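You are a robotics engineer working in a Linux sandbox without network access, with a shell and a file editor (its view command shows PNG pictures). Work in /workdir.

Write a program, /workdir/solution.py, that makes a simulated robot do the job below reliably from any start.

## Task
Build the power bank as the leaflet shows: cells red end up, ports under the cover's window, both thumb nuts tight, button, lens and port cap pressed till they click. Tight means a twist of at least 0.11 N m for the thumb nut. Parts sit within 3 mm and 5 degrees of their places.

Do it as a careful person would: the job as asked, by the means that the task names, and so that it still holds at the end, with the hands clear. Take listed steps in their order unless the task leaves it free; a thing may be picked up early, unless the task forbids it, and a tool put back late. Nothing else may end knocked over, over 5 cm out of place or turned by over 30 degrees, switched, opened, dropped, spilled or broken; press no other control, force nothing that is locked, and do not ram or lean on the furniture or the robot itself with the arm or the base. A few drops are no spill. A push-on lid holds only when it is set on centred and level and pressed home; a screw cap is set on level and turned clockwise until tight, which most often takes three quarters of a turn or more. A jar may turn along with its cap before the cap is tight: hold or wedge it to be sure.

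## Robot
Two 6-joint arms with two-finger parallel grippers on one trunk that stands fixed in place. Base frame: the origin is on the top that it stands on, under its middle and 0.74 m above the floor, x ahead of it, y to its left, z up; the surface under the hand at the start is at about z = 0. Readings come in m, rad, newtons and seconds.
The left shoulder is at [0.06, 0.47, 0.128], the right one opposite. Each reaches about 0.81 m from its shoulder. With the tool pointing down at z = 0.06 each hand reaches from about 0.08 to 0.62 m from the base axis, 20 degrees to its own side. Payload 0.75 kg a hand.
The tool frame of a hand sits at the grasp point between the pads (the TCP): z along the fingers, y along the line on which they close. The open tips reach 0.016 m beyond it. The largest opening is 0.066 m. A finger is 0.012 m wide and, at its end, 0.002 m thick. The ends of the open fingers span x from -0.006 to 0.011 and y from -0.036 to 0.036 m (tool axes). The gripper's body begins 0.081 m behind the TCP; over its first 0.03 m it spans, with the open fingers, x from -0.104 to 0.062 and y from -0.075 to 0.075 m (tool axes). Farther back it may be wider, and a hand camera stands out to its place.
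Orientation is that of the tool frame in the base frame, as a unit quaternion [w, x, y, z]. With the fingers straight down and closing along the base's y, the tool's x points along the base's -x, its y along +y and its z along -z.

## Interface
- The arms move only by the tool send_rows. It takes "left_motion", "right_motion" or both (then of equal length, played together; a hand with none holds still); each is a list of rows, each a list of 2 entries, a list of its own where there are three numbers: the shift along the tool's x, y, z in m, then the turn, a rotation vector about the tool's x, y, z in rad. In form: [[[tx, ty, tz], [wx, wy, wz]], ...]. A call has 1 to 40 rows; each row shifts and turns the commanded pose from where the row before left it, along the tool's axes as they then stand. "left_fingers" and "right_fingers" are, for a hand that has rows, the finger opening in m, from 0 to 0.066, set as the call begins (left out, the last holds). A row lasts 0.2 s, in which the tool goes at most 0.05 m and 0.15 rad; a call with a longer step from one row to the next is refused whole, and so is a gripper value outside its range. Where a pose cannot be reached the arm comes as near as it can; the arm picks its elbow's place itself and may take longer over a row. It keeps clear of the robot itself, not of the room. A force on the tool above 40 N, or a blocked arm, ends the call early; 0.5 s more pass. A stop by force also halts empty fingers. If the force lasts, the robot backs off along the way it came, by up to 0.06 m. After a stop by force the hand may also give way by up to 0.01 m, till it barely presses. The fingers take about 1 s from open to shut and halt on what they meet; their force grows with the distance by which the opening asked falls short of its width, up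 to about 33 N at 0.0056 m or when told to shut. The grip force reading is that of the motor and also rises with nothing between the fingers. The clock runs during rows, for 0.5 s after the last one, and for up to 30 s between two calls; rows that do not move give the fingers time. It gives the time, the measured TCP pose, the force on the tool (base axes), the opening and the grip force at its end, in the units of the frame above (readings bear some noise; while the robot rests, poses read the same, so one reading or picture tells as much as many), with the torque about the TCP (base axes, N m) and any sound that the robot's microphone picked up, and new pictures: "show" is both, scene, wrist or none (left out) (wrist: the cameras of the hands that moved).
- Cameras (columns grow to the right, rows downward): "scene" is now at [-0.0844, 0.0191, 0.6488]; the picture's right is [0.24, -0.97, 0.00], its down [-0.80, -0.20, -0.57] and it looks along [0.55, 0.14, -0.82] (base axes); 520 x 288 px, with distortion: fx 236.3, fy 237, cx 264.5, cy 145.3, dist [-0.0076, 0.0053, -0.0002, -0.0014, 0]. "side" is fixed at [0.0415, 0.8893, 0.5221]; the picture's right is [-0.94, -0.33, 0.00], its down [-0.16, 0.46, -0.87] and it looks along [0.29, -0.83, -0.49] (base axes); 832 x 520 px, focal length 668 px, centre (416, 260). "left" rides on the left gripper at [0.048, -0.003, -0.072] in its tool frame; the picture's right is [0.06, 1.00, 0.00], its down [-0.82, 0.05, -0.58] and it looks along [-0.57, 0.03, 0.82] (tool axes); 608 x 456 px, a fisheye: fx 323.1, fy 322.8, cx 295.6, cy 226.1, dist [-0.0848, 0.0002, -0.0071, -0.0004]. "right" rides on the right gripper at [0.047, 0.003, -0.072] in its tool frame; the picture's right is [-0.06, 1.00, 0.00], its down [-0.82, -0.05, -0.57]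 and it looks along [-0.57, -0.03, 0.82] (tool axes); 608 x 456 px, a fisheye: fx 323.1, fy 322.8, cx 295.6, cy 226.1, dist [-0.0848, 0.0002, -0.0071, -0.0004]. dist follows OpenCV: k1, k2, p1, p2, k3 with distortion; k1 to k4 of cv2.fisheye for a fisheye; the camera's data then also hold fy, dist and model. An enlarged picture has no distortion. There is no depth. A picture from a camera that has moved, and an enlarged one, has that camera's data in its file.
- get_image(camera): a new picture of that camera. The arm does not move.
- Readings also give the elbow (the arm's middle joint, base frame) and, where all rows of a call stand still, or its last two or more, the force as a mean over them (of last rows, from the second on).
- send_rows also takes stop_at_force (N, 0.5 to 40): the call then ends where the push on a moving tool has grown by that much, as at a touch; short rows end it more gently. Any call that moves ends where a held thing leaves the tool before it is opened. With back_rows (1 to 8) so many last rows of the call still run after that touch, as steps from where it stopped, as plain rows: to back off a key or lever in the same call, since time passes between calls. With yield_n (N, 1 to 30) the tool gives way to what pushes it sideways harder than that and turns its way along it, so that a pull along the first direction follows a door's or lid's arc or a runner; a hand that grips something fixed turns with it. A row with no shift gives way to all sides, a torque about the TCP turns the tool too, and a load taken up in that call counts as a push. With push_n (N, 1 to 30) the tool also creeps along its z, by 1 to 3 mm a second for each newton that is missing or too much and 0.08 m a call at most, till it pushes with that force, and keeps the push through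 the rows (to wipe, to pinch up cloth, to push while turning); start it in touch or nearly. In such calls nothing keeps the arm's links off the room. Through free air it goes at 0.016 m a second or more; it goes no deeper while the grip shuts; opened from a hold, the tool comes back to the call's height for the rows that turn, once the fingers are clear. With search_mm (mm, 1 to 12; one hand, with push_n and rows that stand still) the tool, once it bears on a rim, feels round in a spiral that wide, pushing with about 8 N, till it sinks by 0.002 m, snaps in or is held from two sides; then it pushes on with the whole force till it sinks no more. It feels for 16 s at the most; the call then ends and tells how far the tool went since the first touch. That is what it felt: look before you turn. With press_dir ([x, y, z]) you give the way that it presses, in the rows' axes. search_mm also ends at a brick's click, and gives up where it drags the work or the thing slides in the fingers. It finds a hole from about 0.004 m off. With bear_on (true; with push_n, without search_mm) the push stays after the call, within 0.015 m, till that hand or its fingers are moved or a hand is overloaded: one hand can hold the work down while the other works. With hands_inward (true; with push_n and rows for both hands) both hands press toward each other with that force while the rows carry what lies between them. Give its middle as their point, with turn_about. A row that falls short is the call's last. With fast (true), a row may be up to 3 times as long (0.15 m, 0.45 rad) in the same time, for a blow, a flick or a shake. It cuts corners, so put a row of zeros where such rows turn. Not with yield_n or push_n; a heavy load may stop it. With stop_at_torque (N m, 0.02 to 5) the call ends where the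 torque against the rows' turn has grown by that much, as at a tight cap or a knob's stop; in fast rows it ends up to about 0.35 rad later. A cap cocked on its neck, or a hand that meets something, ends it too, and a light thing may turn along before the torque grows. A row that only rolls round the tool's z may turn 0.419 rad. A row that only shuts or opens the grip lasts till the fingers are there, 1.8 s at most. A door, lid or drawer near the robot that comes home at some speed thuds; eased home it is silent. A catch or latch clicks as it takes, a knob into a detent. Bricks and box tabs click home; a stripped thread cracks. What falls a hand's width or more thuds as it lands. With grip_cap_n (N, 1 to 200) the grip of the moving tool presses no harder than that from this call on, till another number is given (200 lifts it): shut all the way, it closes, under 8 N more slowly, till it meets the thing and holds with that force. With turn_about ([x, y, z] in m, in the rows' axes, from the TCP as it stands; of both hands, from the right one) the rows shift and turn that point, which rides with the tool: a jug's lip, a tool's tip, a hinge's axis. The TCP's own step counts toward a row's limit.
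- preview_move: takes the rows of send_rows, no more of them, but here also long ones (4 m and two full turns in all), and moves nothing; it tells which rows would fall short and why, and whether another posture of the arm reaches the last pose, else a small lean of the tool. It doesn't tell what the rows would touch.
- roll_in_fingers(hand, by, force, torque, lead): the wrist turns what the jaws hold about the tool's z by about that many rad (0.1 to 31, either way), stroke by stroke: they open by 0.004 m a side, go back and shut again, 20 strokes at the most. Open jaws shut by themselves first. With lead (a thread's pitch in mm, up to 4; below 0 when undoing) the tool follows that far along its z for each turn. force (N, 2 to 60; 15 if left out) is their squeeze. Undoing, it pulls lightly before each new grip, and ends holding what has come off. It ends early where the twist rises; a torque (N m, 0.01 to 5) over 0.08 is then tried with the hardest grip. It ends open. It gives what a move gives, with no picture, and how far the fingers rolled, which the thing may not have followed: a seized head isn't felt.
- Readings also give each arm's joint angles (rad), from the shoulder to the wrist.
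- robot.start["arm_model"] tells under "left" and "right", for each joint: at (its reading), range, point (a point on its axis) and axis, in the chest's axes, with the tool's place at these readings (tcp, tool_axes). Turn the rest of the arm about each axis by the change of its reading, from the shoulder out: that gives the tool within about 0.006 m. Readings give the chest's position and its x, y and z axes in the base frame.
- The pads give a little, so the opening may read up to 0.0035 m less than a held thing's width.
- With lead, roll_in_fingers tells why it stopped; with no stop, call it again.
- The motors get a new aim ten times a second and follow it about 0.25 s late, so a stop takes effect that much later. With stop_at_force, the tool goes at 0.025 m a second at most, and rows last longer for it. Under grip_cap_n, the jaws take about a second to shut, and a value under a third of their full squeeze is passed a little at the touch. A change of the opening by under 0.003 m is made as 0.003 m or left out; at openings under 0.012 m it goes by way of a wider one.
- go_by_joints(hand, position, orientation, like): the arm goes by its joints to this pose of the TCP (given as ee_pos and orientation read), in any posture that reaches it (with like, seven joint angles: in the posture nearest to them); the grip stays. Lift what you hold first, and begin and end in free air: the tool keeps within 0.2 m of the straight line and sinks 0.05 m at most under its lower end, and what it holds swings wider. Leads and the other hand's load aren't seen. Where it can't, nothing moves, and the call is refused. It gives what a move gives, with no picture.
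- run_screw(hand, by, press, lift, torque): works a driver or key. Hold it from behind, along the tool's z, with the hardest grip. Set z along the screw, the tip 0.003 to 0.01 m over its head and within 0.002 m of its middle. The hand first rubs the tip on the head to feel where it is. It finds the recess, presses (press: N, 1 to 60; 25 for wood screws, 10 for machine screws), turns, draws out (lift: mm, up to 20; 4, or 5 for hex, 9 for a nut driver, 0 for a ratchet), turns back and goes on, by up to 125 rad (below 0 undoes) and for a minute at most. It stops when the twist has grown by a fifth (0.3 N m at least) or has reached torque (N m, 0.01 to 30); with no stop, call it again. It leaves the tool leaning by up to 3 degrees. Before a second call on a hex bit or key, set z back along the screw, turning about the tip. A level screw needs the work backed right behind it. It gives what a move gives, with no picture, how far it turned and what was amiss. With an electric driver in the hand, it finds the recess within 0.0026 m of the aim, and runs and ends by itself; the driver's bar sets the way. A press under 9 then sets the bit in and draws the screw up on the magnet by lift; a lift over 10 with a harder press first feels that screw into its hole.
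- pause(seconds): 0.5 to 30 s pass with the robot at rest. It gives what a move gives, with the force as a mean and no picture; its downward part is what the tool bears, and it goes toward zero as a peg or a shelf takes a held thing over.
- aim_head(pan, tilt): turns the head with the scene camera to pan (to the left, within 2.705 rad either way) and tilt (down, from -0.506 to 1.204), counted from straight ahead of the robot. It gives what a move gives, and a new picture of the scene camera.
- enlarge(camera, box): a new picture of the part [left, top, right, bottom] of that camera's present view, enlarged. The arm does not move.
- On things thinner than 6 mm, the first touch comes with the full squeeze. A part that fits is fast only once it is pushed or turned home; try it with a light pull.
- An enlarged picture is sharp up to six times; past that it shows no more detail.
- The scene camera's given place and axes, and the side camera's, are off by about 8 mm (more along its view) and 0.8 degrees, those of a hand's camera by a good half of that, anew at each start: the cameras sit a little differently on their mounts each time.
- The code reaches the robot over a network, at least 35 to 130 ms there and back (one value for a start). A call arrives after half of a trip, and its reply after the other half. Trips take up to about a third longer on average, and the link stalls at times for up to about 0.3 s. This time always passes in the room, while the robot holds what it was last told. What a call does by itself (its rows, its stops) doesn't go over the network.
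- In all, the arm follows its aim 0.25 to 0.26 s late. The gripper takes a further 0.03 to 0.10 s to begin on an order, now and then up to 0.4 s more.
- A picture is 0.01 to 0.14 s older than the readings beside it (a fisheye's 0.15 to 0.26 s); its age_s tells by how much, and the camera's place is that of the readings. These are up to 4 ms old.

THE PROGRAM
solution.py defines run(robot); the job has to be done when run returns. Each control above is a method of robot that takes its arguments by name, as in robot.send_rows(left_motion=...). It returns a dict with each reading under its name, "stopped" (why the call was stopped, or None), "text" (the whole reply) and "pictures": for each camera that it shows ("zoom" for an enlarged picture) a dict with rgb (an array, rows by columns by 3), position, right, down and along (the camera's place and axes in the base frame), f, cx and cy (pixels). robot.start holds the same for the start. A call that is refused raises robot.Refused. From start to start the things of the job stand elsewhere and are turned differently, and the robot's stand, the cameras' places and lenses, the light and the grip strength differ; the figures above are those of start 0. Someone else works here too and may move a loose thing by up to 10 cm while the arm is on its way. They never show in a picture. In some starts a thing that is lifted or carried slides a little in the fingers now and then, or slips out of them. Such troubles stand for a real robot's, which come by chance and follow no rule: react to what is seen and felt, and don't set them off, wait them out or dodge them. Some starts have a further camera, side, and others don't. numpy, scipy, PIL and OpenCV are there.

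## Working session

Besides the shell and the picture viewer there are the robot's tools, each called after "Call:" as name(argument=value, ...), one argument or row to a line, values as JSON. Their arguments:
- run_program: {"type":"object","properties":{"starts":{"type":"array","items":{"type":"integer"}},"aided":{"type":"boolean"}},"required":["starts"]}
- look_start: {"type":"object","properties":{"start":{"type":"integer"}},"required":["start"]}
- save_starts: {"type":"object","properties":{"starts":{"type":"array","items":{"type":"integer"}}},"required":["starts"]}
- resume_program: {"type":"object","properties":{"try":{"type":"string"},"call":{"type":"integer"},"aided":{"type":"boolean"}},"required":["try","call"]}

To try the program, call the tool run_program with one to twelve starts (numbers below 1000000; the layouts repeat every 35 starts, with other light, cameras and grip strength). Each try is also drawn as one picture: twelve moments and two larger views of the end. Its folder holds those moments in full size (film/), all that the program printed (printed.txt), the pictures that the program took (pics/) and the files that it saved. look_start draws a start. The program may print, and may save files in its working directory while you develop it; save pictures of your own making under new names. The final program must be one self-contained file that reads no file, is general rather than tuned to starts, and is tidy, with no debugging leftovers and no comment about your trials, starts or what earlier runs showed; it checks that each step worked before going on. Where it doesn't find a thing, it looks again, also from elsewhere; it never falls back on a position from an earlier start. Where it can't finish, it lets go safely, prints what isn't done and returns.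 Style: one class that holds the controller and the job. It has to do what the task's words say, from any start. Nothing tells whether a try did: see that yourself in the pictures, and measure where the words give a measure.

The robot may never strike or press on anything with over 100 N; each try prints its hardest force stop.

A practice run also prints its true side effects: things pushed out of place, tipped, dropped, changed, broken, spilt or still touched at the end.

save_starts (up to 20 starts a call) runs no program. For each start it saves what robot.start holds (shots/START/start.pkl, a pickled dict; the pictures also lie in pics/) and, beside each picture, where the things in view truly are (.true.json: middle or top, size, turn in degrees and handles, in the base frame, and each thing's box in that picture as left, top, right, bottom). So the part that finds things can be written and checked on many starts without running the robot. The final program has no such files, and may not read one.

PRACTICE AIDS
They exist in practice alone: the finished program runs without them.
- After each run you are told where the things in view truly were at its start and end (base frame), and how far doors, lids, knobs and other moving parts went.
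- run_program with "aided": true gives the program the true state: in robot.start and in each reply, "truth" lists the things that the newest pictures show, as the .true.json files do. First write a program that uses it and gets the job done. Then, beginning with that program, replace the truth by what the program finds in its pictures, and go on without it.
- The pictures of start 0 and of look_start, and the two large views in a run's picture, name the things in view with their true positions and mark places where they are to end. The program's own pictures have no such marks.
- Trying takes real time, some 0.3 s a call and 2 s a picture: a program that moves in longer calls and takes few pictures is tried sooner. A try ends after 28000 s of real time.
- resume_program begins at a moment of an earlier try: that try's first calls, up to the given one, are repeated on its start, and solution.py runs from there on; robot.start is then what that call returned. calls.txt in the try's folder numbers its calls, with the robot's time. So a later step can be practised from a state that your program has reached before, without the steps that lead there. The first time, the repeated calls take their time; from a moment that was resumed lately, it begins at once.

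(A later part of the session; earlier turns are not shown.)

```bash
cd /workdir; sed -n 1290,1838p solution.py | head -c 29000
```

```text
            conceal(views, points[points[:, 2] > middle[2] + 0.012])
        return identify(views, kind, pose) if views else None

    # ---- planning the grips

    def room(self, arm, pose, width, gape, obstacles):
        """Rates a pose of the hand by the room that it has, and by how easy it is for the arm."""
        if pose[2, 2] > -0.4 or not self.reaches(arm, pose) or not self.reaches(arm, shifted(pose, z=0.04)):
            return -1.0
        if any(np.all(np.abs(gap(pose, other)) < np.repeat((8 * MM, 6 * DEG), 3)) for other in arm.barred):
            return -1.0
        widest = min(width + 2 * gape, OPEN)
        corners = carried(pose, np.vstack([*finger_points(widest), HAND_CORNERS]))
        q = self.joints(arm, pose) + arm.calibration[:6]
        room = min(3 * (corners[:, 2] - floor_under(corners)).min(), before_leaflet(self.leaflet, corners).min(),
                   0.03 * (q[2] - 0.7), 0.5 * foot_clearance(arm.side, q - arm.calibration[:6], widest))
        room = hand_distance(carried(inverse(pose), obstacles), width, widest).min(initial=room)
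        strain = 0.3 * abs(q[5]) + abs(q[3]) + 3 * max(0.7 - q[4], 0) + 3 * min(np.arccos(-pose[2, 2]), 0.5)
        return min(room, 0.004 + 0.1 * min(room, 0.012)) - 0.0005 * strain

    def best_turn(self, arm, kind, pose, grip, gape, obstacles, askew=False):
        """Of the poses that look like this one, that in which the grip has most room, and its rating.
        Askew allows one finger to be a little higher than the other on a round part."""
        turns = [(abs(each[2, 0]) * kind.round, each) for each in pose @ kind.alike]
        rated = [(self.room(arm, each @ grip.pose, grip.width, gape, obstacles) - 4 * MM * slant, each)
                 for slant, each in turns if slant < (0.3 if askew else 0.12)]
        return max(rated, key=lambda entry: entry[0], default=(-1.0, pose))

    def endings(self, part, arms, grips, goals):
        """For each arm and grip, the best of the rated goals at which to let the part go."""
        goals = sorted(goals, key=lambda goal: -goal[0])
        goals = [(worth, pose, self.obstacles(pose, [part])) for worth, pose in goals]
        endings = []
        for arm in arms:
            for grip in grips:
                ending = SimpleNamespace(arm=arm, part=part, grip=grip, rating=-0.02, end=None, stage=None)
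                for worth, pose, obstacles in goals:
                    if worth > ending.rating:
                        room, end = self.best_turn(arm, part.kind, pose, grip, RELEASE, obstacles)
                        room -= 1.2 * MM * (floor_under(pose[:3, 3]) == 0)
                        if min(room, worth) > ending.rating:
                            ending.rating, ending.end = min(room, worth), end
                endings.append(ending)
        return [ending for ending in endings if ending.end is not None]

    def best_plan(self, part, pose, endings, without=()):
        """The best of the endings for a part that is taken up at this pose. Where it lies now, it may be cramped."""
        obstacles, best, now = self.obstacles(pose, [part, *without]), SimpleNamespace(rating=-1.0), pose is part.pose
        for ending in sorted(endings, key=lambda ending: -ending.rating):
            for gape in (GAPE, NARROW)[:1 + now]:
                cost = ending.grip.cost + 0.4 * (GAPE - gape)
                if ending.rating + 0.6 * MM - cost < best.rating:
                    break
                room, start = self.best_turn(ending.arm, part.kind, pose, ending.grip, gape, obstacles, askew=now)
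                rating = min(room, ending.rating) + 0.1 * max(room, ending.rating) - cost
                if rating > best.rating:
                    best = SimpleNamespace(**{**vars(ending), "rating": rating, "start": start, "gape": gape})
                if not -0.02 < room < 0:
                    break
        return best

    def free_spots(self, part, shunned=None):
        """Places where a part can stand well clear of all else, the mat's first, and not next to a shunned part."""
        places = grid((0.13, -0.11), (0.45, 0.56), 0.01).reshape(-1, 3)
        if shunned:
            away = np.linalg.norm((places - middle_of(shunned.kind, shunned.pose))[:, :2], axis=1)
            places = places[away > NEXT_TO + 0.005]
        places[:, 2] = floor_under(places)
        clear = KDTree(np.vstack([self.obstacles(without=[part]), LETTERING])[:, :2]).query(places[:, :2])[0]
        size = np.linalg.norm(part.kind.half) if not part.kind.round else max(part.kind.half[0], part.kind.height / 2)
        clear[np.all(np.abs(places - BASE)[:, :2] < (0.04, 0.072), axis=1)] = 0
        worth = np.minimum(clear - size, 0.04) + 3 * places[:, 2] - 0.02 * np.linalg.norm(places - BASE, axis=1)
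        spots = []
        for index in np.argsort(-worth):
            if clear[index] > size + 6 * MM and all(np.linalg.norm(places[index] - spot) > 0.055 for spot in spots):
                spots.append(places[index])
        return spots[:22]

    def seatings(self, part, stage):
        """The endings at a stage's seat. The best one counts as roomy, since no other seat will do."""
        grips = [SCREWING] if part.kind is NUT else [grip for grip in part.kind.grips if grip.width == part.kind.width]
        endings = self.endings(part, [self.left], grips, [(1.0, shifted(self.base @ stage.seat, z=stage.drop))])
        bonus = max([4 * MM - max(ending.rating for ending in endings), 0]) if endings else 0
        for ending in endings:
            ending.stage, ending.rating = stage, ending.rating + bonus
        return endings

    def routes(self, part, stage, shunned=None):
        """Gives the endings of ever longer ways to the seat: straight there, by way of a free spot where the part
        is stood up, and by way of one more spot where it can be taken better."""
        kind, upright = part.kind, tilt_of(part.pose) < FALLEN
        endings = self.seatings(part, stage)
        yield endings
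        spots = self.free_spots(part, shunned)
        if upright or not kind.round:
            stands = [shifted(resting(kind, yaw), *spot) for spot in spots for yaw in range(0, 360 // kind.turns, 30)]
            goals = [(self.best_plan(part, pose, endings).rating, pose) for pose in stands]
            if kind is CAGE and not upright:      # it is left on an edge, from which it falls upright
                edges = on_its_side(kind, 30, (0, 180))
                goals = [(worth, pose @ edge) for worth, pose in goals for edge in edges]
            yield self.endings(part, self.arms, grips_for(kind, part.pose), goals)
            if kind in FLAT and tilt_of(part.pose) > LEVEL:
                slant, grips = aslant(kind, part.pose)
                yield self.endings(part, self.arms, grips, [(worth, pose @ slant) for worth, pose in goals])
            return
        worths = [self.best_plan(part, shifted(resting(kind, 0), *spot), endings).rating for spot in spots]
        stands = standing(kind) if kind is CELL else toppled(kind, 14)
        goals = [(worth, shifted(stand, *spot)) for worth, spot in zip(worths, spots) for stand in stands]
        endings = self.endings(part, self.arms, turning_grips(kind, (30, 40, 50, 58)), goals)
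        yield endings
        lying = [shifted(rest, *spot) for spot in spots for rest in toppled(kind)]
        endings = sorted(endings, key=lambda ending: -ending.rating)[:12]
        goals = [(self.best_plan(part, pose, endings).rating, pose) for pose in lying]
        grips = turning_grips(kind, (45, 60, 75, 82, 90, 98, 105, 120, 135, 148), anywhere=True)
        yield self.endings(part, self.arms, grips, goals)

    def plan(self, stage, mishaps):
        """The next move toward a stage: of a part of its kind, or of one that is in the way.
        After mishaps a closer squeeze has to do, in which a finger may have to wedge the part aside."""
        parts = [part for part in self.parts if part.kind is stage.kind]
        parts = [part for part in parts if same_place(part, stage.kind, self.base @ stage.seat, 0.02)] or parts
        best = SimpleNamespace(rating=-1.0)
        for level in zip_longest(*(self.routes(part, stage) for part in parts), fillvalue=[]):
            plans = [self.best_plan(part, part.pose, endings) for part, endings in zip(parts, level)]
            best = max([best] + plans, key=lambda plan: plan.rating)
            if best.rating > ROOMY:
                return best
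        clearing = self.clearing(parts[0])
        if clearing.rating > max(best.rating, 0):
            return clearing
        if best.rating < -(5 + 2 * mishaps) * MM:
            raise Mishap("there is no room for the fingers")
        return best

    def refuge(self, arm):
        """Where to leave the held part: where it was, or in the open if it is a cell, which might not stay up."""
        part, hold = arm.plan.part, SimpleNamespace(pose=inverse(arm.held), width=arm.plan.grip.width)
        if part.kind is not CELL:
            return arm.plan.start
        rests = [(0.005, rest) for rest in standing(CELL)] + [(0.001, rest) for rest in toppled(CELL)]
        goals = [(worth, shifted(rest, *spot)) for spot in self.free_spots(part) for worth, rest in rests]
        return next((ending.end for ending in self.endings(part, [arm], [hold], goals)), arm.plan.start)

    def ease(self, part, pose, without=()):
        """How well a part could be taken up at a pose, wherever it were to go."""
        anywhere = [SimpleNamespace(arm=arm, grip=grip, rating=0.01)
                    for arm in self.arms for grip in grips_for(part.kind, pose)]
        return self.best_plan(part, pose, anywhere, without).rating

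    def clearing(self, part):
        """A move that takes away the neighbour which is most in the way of a part."""
        near = [other for other in self.parts if other is not part and same_place(other, part.kind, part.pose, NEXT_TO)]
        gains = [self.ease(part, part.pose, [other]) for other in near]
        if max(gains, default=-1) < self.ease(part, part.pose) + 0.3 * MM:
            return SimpleNamespace(rating=-1.0)
        other = near[np.argmax(gains)]
        routes = list(self.routes(other, next(stage for stage in STAGES if stage.kind is other.kind), part))
        return self.best_plan(other, other.pose, routes[-1])

    # ---- fine moves

    def line_up(self, arm, pose, point, above=0.0, length=0.0, tolerance=0.55 * MM):
        """Stops the tool so that the shoulder alone, in lowering it by above, brings its point onto that of the pose.

        The heavy joints stick and slip, so the wrist takes out what they miss. Length is how far
        from the point a turn about the vertical matters. Tells whether the tool got near.
        """
        goal = self.joints(arm, pose)
        slope = slopes(lambda q: self.tool(arm, q) @ frame(point), goal)[1]
        slope *= np.array([1, 1, 1, 0.02, 0.02, length + 0.005])[:, None]
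        lift = np.eye(6)[1] * above / slope[2, 1]
        blocked = self.follow(arm, [(arm.q + goal + lift) / 2] + [goal + lift] * 2)["stopped"]
        change = np.zeros(6)
        for attempt in range(8):
            if blocked or self.nudge(arm, change, shake=True)["stopped"]:
                return False
            off = arm.q - goal
            off[1] -= slope[2] @ off / slope[2, 1]
            miss = np.linalg.norm((slope @ off)[[0, 1, 5]])
            height = slope[2] @ (arm.q - goal) - above
            if miss < tolerance * (1 + 0.1 * attempt) and abs(height) < max(MM, min(0.4 * above, 4 * MM)):
                return True
            change, fine = np.zeros(6), [1, 3, 4, 5][:3 + (length > 0)]
            change[fine] = np.linalg.lstsq(slope[:, fine], slope @ (goal + lift - arm.q), rcond=None)[0]
            tilt = np.linalg.norm(slope[3:5] @ (goal + lift - arm.q - change)) / 0.02
            change[1] *= abs(height) > max(0.7 * MM, min(0.3 * above, 3 * MM))
            if tilt > 0.018 + 0.004 * attempt:
                change = goal + lift - arm.q
        return miss < 2.5 * MM and abs(height) < 6 * MM

    def nudge(self, arm, change, rows=2, shake=False):
        """Turns some joints a little and lets the others rest. One that creeps shows that the aim is off."""
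        heavy, wrist = np.array([0, 1, 1, 0, 0, 0], bool), SHAKE[0] > 0
        turned = (np.abs(change) > 0.0007) | wrist
        start, before = arm.q, self.lag(arm, arm.q)
        arm.way = np.where(turned, np.sign(change), arm.way * ~heavy) * ~wrist
        aim = self.lag(arm, start) + np.where(heavy, start, arm.aim - before)
        offsets = SHAKE if shake else np.zeros((rows + 1, 6))
        progress = np.minimum(np.arange(1, len(offsets) + 1) / rows, 1)
        reply = self.send(arm, aim + np.outer(progress, change * turned) + offsets)
        crept = (arm.q - start) * (heavy & ~turned & shake)
        arm.aim = arm.aim + 1.5 * crept * (np.abs(crept) > 0.002)
        return reply

    def lower(self, arm, depth):
        """Lowers the tool by the shoulder alone."""
        slope = slopes(lambda q: self.tool(arm, q), arm.q)[1]
        self.nudge(arm, -np.eye(6)[1] * depth / slope[2, 1], 2 + int(depth / (4 * MM)))

    def stir(self, arm, radius):
        """Circles the tool by the wrist, out to a radius and back, while the shoulder keeps its push."""
        angles = np.linspace(0, 4 * np.pi, 17)
        spiral = radius * np.minimum(1.5 * np.sin(angles / 4), 1)[:, None] * np.c_[np.cos(angles), np.sin(angles)]
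        self.send(arm, arm.aim + spiral[1:] @ np.eye(6)[3:5])

    def lift(self, arm, height, pace=0.008, way=UP):
        self.move(arm, self.within_reach(arm, shifted(self.tool(arm), *height * way)), pace=pace, free=False)

    def fingers(self, arm, opening, **options):
        return self.send(arm, [arm.aim], opening, **options)

    # ---- taking and leaving

    def pick(self, plan):
        """Measures the part once more, takes it and lifts it."""
        arm, part, kind, width = plan.arm, plan.part, plan.part.kind, plan.grip.width
        arm.plan, part.sure, opening = plan, False, min(width + 2 * plan.gape, OPEN)
        by_wall = kind is CASE and tilt_of(plan.start) > 45 * DEG
        back = plan.start[:3, 2] if by_wall else UP
        blocked = self.travel(arm, shifted(plan.start @ plan.grip.pose, *0.03 * back), fingers=opening)["stopped"]
        wide, spread = self.look(arm), (0.004, 0.004, 0.0003, 0.004, 0.004, 0.08)
        rough = fit([wide], kind.edges, plan.start, spread, 3 * MM)
        view = self.close_look(arm, wide, carried(rough.pose, kind.skin))
        found = fit([view], kind.edges, rough.pose, spread, 1 * MM)
        if max(rough.share, found.share) < 0.45:
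            raise Mishap("it is no longer where it was seen")
        plan.start = part.pose = found.pose
        pose = part.pose @ plan.grip.pose
        near, tolerance = shifted(pose, *0.022 * by_wall * back), 0.55 * MM if opening < width + 2 * GAPE else 1 * MM
        if blocked or not self.line_up(arm, near, PAD, 0.018 * (not by_wall), tolerance=tolerance):
            arm.barred.append(pose)
            raise Mishap("the hand does not get over it")
        if by_wall:
            self.move(arm, pose, pace=0.005)
        else:
            self.lower(arm, self.tool(arm)[2, 3] - pose[2, 3])
        self.fingers(arm, 0, grip_cap_n=CASE_SQUEEZE if kind is CASE and not by_wall else 200)
        if not width - 4 * MM < arm.width < width + 2 * MM:
            arm.barred.append(pose)
            raise Mishap("the fingers did not close on it")
        off = carried(inverse(self.tool(arm)) @ pose, PAD) - PAD
        arm.held, arm.grip_width = shifted(inverse(plan.grip.pose), off[0], 0, off[2]), arm.width
        self.lift(arm, 0.025)

    def measure_held(self, arm, wide):
        """Measures how the part lies in the fingers, in which it may have slid or swung."""
        kind, tool = arm.plan.part.kind, self.tool(arm)
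        pose, spread = tool @ arm.held, (0.001, 0.001, 0.001, 0.02, 0.02, 0.02)
        points = carried(pose, kind.skin)
        view = self.close_look(arm, wide, np.vstack([points, points - 0.008 * UP]))
        start, best = pose, fit([wide, view], kind.edges, pose, spread, 1.5 * MM)
        swings = [tool @ frame(PAD, (0, way * angle * DEG, 0)) @ frame(-PAD) @ arm.held
                  for angle in SWINGS for way in (1, -1)]
        for guess in [shifted(pose, *slide) for slide in SLIDES] + swings:
            other = fit([wide, view], kind.edges, guess, spread, 2 * MM)
            if other.share > best.share + 0.06 and other.lead > best.lead:
                start, best = other.pose, other
        found = fit([view], kind.edges, start, spread, 1.5 * MM)
        if found.share > 0.45:
            arm.held = inverse(tool) @ found.pose
        return found.share > 0.45

    def safe_height(self, arm):
        """The tool's height at which the held part passes over the rods."""
        lowest = carried(self.tool(arm) @ arm.held, arm.plan.part.kind.skin)[:, 2].min()
        return max(ROD_TOP + 0.025 + self.tool(arm)[2, 3] - lowest, 0.17 + 0.05 * (self.tool(arm)[2, 2] > -0.9))

    def set_down(self, arm, place):
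        """Leaves the held part at a place on the table."""
        blocked = self.travel(arm, shifted(place @ inverse(arm.held), z=0.025), self.safe_height(arm))["stopped"]
        self.measure_held(arm, self.look(arm))
        pose = place @ inverse(arm.held)
        if blocked or not self.line_up(arm, pose, arm.held[:3, 3], 0.016, tolerance=1.2 * MM):
            arm.barred.append(pose)
            raise Mishap("the hand does not get to a free place")
        self.lower(arm, self.tool(arm)[2, 3] - pose[2, 3] + 0.5 * MM)
        self.release(arm)

    def release(self, arm):
        """Opens the fingers a little and draws them up along the part's faces."""
        part, across = arm.plan.part, self.tool(arm)[:3, 1]
        part.pose, arm.held = settled(part.kind, self.tool(arm) @ arm.held), None
        self.fingers(arm, arm.plan.grip.width + 2 * RELEASE)
        upward = UP - across[2] * across * (abs(across[2]) > 0.5)
        self.lift(arm, 0.03, 0.012, upward / np.linalg.norm(upward))
        arm.plan = None

    # ---- fitting

    def measure_stack(self, view, guide):
        """Takes the stack's pose from a guide, if that shows well; the stack has some play."""
        def model(eye):
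            edges = guide(eye)
            for stage in STAGES[:len(self.fitted)]:
                if stage.kind in SNAPPING:
                    beside = np.linalg.norm(edges[:, :2] - stage.seat[:2, 3], axis=1) > stage.kind.half[0]
                    edges = np.vstack([edges[beside], placed(stage.seat, stage.kind.edges(eye - stage.seat[:3, 3]))])
            return edges

        for part in self.fitted:
            if part.kind is NUT:
                conceal([view], carried(part.pose, NUT.skin * 1.1))
        found = fit([view], model, self.base, (0.001, 0.001, 0.0001, 1e-4, 1e-4, 0.012), 2.5 * MM)
        return found.pose if found.share > 0.65 and found.count > 15 else self.base

    def measure_guide(self, arm, guide, wide):
        """The same, from a close look past the held part."""
        edges = placed(self.base, guide(carried(inverse(self.base), wide.pose[:3, 3])))
        view = self.close_look(arm, wide, edges[:, :3])
        conceal([view], carried(self.tool(arm) @ arm.held, arm.plan.part.kind.skin * 1.05))
        return self.measure_stack(view, guide)

    def off_seat(self, arm, seat):
        """How far the held part is to the side of a seat, and how far above it."""
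        off = gap(seat, self.tool(arm) @ arm.held)
        return np.hypot(*off[:2]), off[2]

    def overlook(self, arm, stage, seat):
        """The tool's pose over a seat from which the camera sees the guide beside the held part."""
        pose = shifted(seat, z=stage.entry + max(0.02, stage.crowd + 0.012)) @ inverse(arm.held)
        return shifted(pose, *(-pose[:2, 0] * stage.kind.half[0] * (stage.kind.round and stage.kind is not CELL)))

    def aim_at(self, arm, stage, seat, aside):
        """Measures the held part and its guide, lines them up, and gives the seat's measured pose."""
        kind, wide = stage.kind, self.look(arm)
        if not self.measure_held(arm, wide):
            raise Mishap("it has shifted in the fingers")
        if stage.guide:
            seat = self.measure_guide(arm, stage.guide, wide) @ inverse(self.base) @ seat
        mouth, point = shifted(seat, *aside, stage.entry) @ inverse(arm.held), arm.held[:3, 3]
        if stage.crowd:
            self.line_up(arm, shifted(mouth, z=stage.crowd), point, 0.006, tolerance=1 * MM)
        self.line_up(arm, mouth, point, 0.005, kind.half[1] * (not kind.round))
        return seat

    def insert(self, arm, stage, planned):
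        """Lowers the held part onto its seat."""
        clicks = self.clicks
        for aside in SEEK:
            self.travel(arm, self.overlook(arm, stage, planned), self.safe_height(arm))
            seat = self.aim_at(arm, stage, planned, aside)
            mouth, end = shifted(seat, z=stage.entry), shifted(seat, z=stage.drop)
            self.lower(arm, self.off_seat(arm, mouth)[1] + 0.007)
            for radius in STIRS * (stage.kind is not CELL):      # a cell would swing in the fingers
                if self.off_seat(arm, mouth)[1] > -3.5 * MM and self.clicks == clicks:
                    self.stir(arm, radius)
            side, height = self.off_seat(arm, mouth)
            if self.clicks > clicks and stage.kind in SNAPPING:
                return
            if side < 3 * MM and height < -stage.bite:
                if self.off_seat(arm, end)[1] > 2.5 * MM:
                    self.move(arm, end @ inverse(arm.held), pace=0.006, free=False)
                side, height = self.off_seat(arm, end)
                if side < 4 * MM and height < 3 * MM:
                    return
            self.lift(arm, 0.01 + stage.crowd - self.off_seat(arm, mouth)[1])
        raise Mishap("it does not go in")

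    def roll(self, arm, angle, pace=0.14, **options):
        """Turns the last joint alone to an angle (a lower one is clockwise), and gives the twist that it then bears."""
        count = int(abs(angle - arm.aim[5]) / pace) + 1
        reply = self.send(arm, np.linspace(arm.aim, np.r_[arm.aim[:5], angle], count + 1)[1:], **options)
        return reply[arm.name + "_ft_torque"][2], reply["stopped"]

    def screw(self, arm, seat):
        """Runs a nut down stroke by stroke, nips it up in small steps, and tells whether its twist showed it tight."""
        pose, idle, tight = shifted(seat, z=1 * MM) @ SCREWING.pose, [0.04], False
        pose = self.tool(arm, np.r_[self.joints(arm, pose)[:5], STROKE[0]])
        self.travel(arm, shifted(pose, z=0.03), height=0.16, fingers=NUT.width + 2 * RELEASE)
        self.line_up(arm, pose, PAD * UP, 0.018)
        self.lower(arm, self.tool(arm)[2, 3] - pose[2, 3])
        for _ in range(12):
            if np.linalg.norm(gap(pose, self.tool(arm))[:3]) > 1.5 * MM:
                self.line_up(arm, pose, PAD * UP, tolerance=0.9 * MM)
            self.nudge(arm, np.zeros(6))
            self.fingers(arm, 0, grip_cap_n=200)
            if abs(arm.width - NUT.width) > 3 * MM:
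                break
            twist, stopped = self.roll(arm, STROKE[1], stop_at_torque=0.08)
            if stopped:
                twists = [self.roll(arm, arm.aim[5] - 0.06)[0] for _ in range(3)]
                while len(twists) < 8 and np.mean(twists[-3:]) < np.median(idle) + 1.5 * TIGHT:
                    twists.append(self.roll(arm, arm.aim[5] - 0.06)[0])
                tight = np.mean(twists[-3:]) > np.median(idle) + TIGHT
                break
            idle.append(twist)
            self.fingers(arm, NUT.width + 2 * RELEASE)
            self.roll(arm, STROKE[0], pace=0.4)
        self.fingers(arm, NUT.width + 2 * RELEASE)
        self.lift(arm, 0.03, 0.012)
        return tight

    def press(self, arm, kind, place, pushes):
        """Presses on a part with the shut fingers, ever harder till it clicks."""
        pose, clicks = place @ grip(0.0, kind.height, 0, pad=TIP).pose, self.clicks
        self.travel(arm, shifted(pose, z=0.025), height=0.16, fingers=0, grip_cap_n=200)
        self.line_up(arm, pose, TIP, 0.008)
        self.lower(arm, self.tool(arm)[2, 3] - pose[2, 3] + 2 * MM)
        touching = arm.aim
        yielding = -slopes(lambda q: self.tool(arm, q) @ frame(-HAND * UP), arm.q)[1][2] / STIFFNESS
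        for force in pushes:
            if self.clicks == clicks and not arm.adrift:
                self.send(arm, np.linspace(arm.aim, touching + force * yielding, 3)[1:])
        if not arm.adrift:
            self.send(arm, np.linspace(arm.aim, touching, 4)[1:])
        self.lift(arm, 0.03, 0.012)

    def inspect(self, stage):
        """Looks at the stack from above and gives the pose of the part that was put on."""
        arm, kind, spread = self.left, stage.kind, (0.001, 0.001, 0.002, 0.02, 0.02, 0.02)
        for place, yaw, lean in OVERVIEWS:
            self.travel(arm, tool_pose(BASE + place, yaw * DEG, lean * DEG), height=0.16, fingers=OPEN)
            bounds = carried(self.base, skin(rectangle(0.03, 0.06), 0.04, 0.11, 0.05))
            view, seat = self.close_look(arm, self.look(arm), bounds), self.base @ stage.seat
            fits = [fit([view], kind.edges, shifted(seat, z=height), spread, 2.5 * MM) for height in (0, 0.005, 0.01)]
            found = max(fits, key=lambda guess: guess.share)
            covered = any(part.kind is COVER for part in self.fitted) or kind is COVER
            view.any_step = 0.0 if covered else 0.5
            self.base = self.measure_stack(view, cover_guide if covered else rod_edges)
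            if found.share > 0.5:
                return found.pose
        raise Mishap("it is not on its seat")

    def secure(self, part, stage, clicks):
        """Tightens or presses a part that is put on, where it needs that, and tells whether it is then in its place."""
        arm, kind, tight = self.left, part.kind, False
        for attempt in range(4):
            part.pose = self.inspect(stage)
            seat = self.base @ stage.seat
            off, upright = gap(seat, part.pose), shifted(seat, *gap(seat, part.pose)[:3])
            if np.hypot(*off[:2]) > 2.5 * MM or tilt_of(part.pose) > 4.5 * DEG:
                return False
            if kind is NUT and not tight:
                tight = attempt < 3 and self.screw(arm, shifted(seat, *off[:2]))
            elif kind in SNAPPING and self.clicks == clicks:
                if attempt < 3:
                    self.press(arm, kind, upright, PUSHES[attempt])
            else:
                return off[2] < 3 * MM
        raise Unfinished(f"the {kind.name} does not " + ("get tight" if kind is NUT else "click"))

    # ---- the job

    def carry_out(self, plan):
        """Makes one planned move and tells whether it fitted the part."""
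        arm, part, stage = plan.arm, plan.part, plan.stage
        level = tilt_of(part.pose) < LEVEL
        self.pick(plan)
        if stage is None:
            self.set_down(arm, plan.end)
            if not level:
                self.parts = [other for other in self.parts if other is not part]
                self.parts += filter(None, [self.examine(part.kind, part.pose)])
            return False
        clicks = self.clicks
        self.insert(arm, stage, shifted(plan.end, z=-stage.drop))
        self.release(arm)
        return self.accept(part, stage, clicks)

    def accept(self, part, stage, clicks):
        """Counts a part as fitted if it can be secured in its place."""
        if not self.secure(part, stage, clicks):
            return False
        self.parts = [other for other in self.parts if other is not part]
        self.fitted.append(part)
        return True

    def fell_into_place(self, stage):
        """Looks for a missing part on its seat, and tells whether it could be fitted there."""
        with suppress(Mishap):
            self.parts.append(SimpleNamespace(kind=stage.kind, pose=self.inspect(stage), sure=False))
            return self.accept(self.parts[-1], stage, self.clicks)
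        return False

    def let_go(self):
        """Puts back what a hand still holds, and lifts the hand clear."""
        for arm in self.arms:
            for _ in range(2):
                if arm.held is not None:
                    with suppress(Mishap):
                        self.set_down(arm, self.refuge(arm))
            if arm.plan:
                arm.held = None
                self.fingers(arm, arm.plan.grip.width + 2 * arm.plan.gape)
                self.lift(arm, 0.03)
                arm.plan = None

    def complete(self, stage):
        """Does one step of the leaflet. After a mishap it looks for the parts again, then also from other sides."""
        mishaps = []
        for _ in range(12):
            try:
                if self.missing(stage.kind) and self.fell_in
```

```bash
cd /workdir; sed -n 1775,1838p solution.py
```

```text
        """Puts back what a hand still holds, and lifts the hand clear."""
        for arm in self.arms:
            for _ in range(2):
                if arm.held is not None:
                    with suppress(Mishap):
                        self.set_down(arm, self.refuge(arm))
            if arm.plan:
                arm.held = None
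                self.fingers(arm, arm.plan.grip.width + 2 * arm.plan.gape)
                self.lift(arm, 0.03)
                arm.plan = None

    def complete(self, stage):
        """Does one step of the leaflet. After a mishap it looks for the parts again, then also from other sides."""
        mishaps = []
        for _ in range(12):
            try:
                if self.missing(stage.kind) and self.fell_into_place(stage):
                    return
                if not any(part.kind is stage.kind for part in self.parts):
                    raise Mishap("it is not to be seen")
                if self.carry_out(self.plan(stage, len(mishaps))):
                    return
            except Mishap as mishap:
                print(f"{stage.kind.name}: {mishap}")
                mishaps.append(mishap)
                self.let_go()
                if len(mishaps) == 5:
                    break
                self.survey(SWEEPS[:len(mishaps)])
        raise Unfinished(f"{stage.kind.name}: {mishaps[-1] if mishaps else 'the hand cannot take it'}")

    def prepare(self):
        """Finds the mat, calibrates the arms on it and finds the parts."""
        for pan, tilt in ((0.25, 0.96), (0.5, 0.9), (0.0, 0.9)):
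            self.read(self.robot.aim_head(pan=pan, tilt=tilt))
            if self.find_mat():
                break
            for arm in self.arms:
                self.park(arm)
        else:
            raise Unfinished("the kit's mat is not to be seen")
        for arm in self.arms[::-1]:
            self.calibrate(arm)
        self.survey(SWEEPS[:1])
        if any(self.missing(stage.kind) for stage in STAGES):
            self.survey(SWEEPS)

    def build(self):
        """Does the whole job, or as much of it as it can, and takes the hands clear."""
        try:
            self.prepare()
            for stage in STAGES:
                self.complete(stage)
            print("The power bank is built.")
        except (Unfinished, Mishap, self.robot.Refused) as trouble:
            print(f"Stopped: {trouble}. Not fitted:", ", ".join(stage.kind.name for stage in STAGES[len(self.fitted):]))
            self.let_go()
        for arm in self.arms:
            self.park(arm)


def run(robot):
    PowerBankBuilder(robot).build()
```

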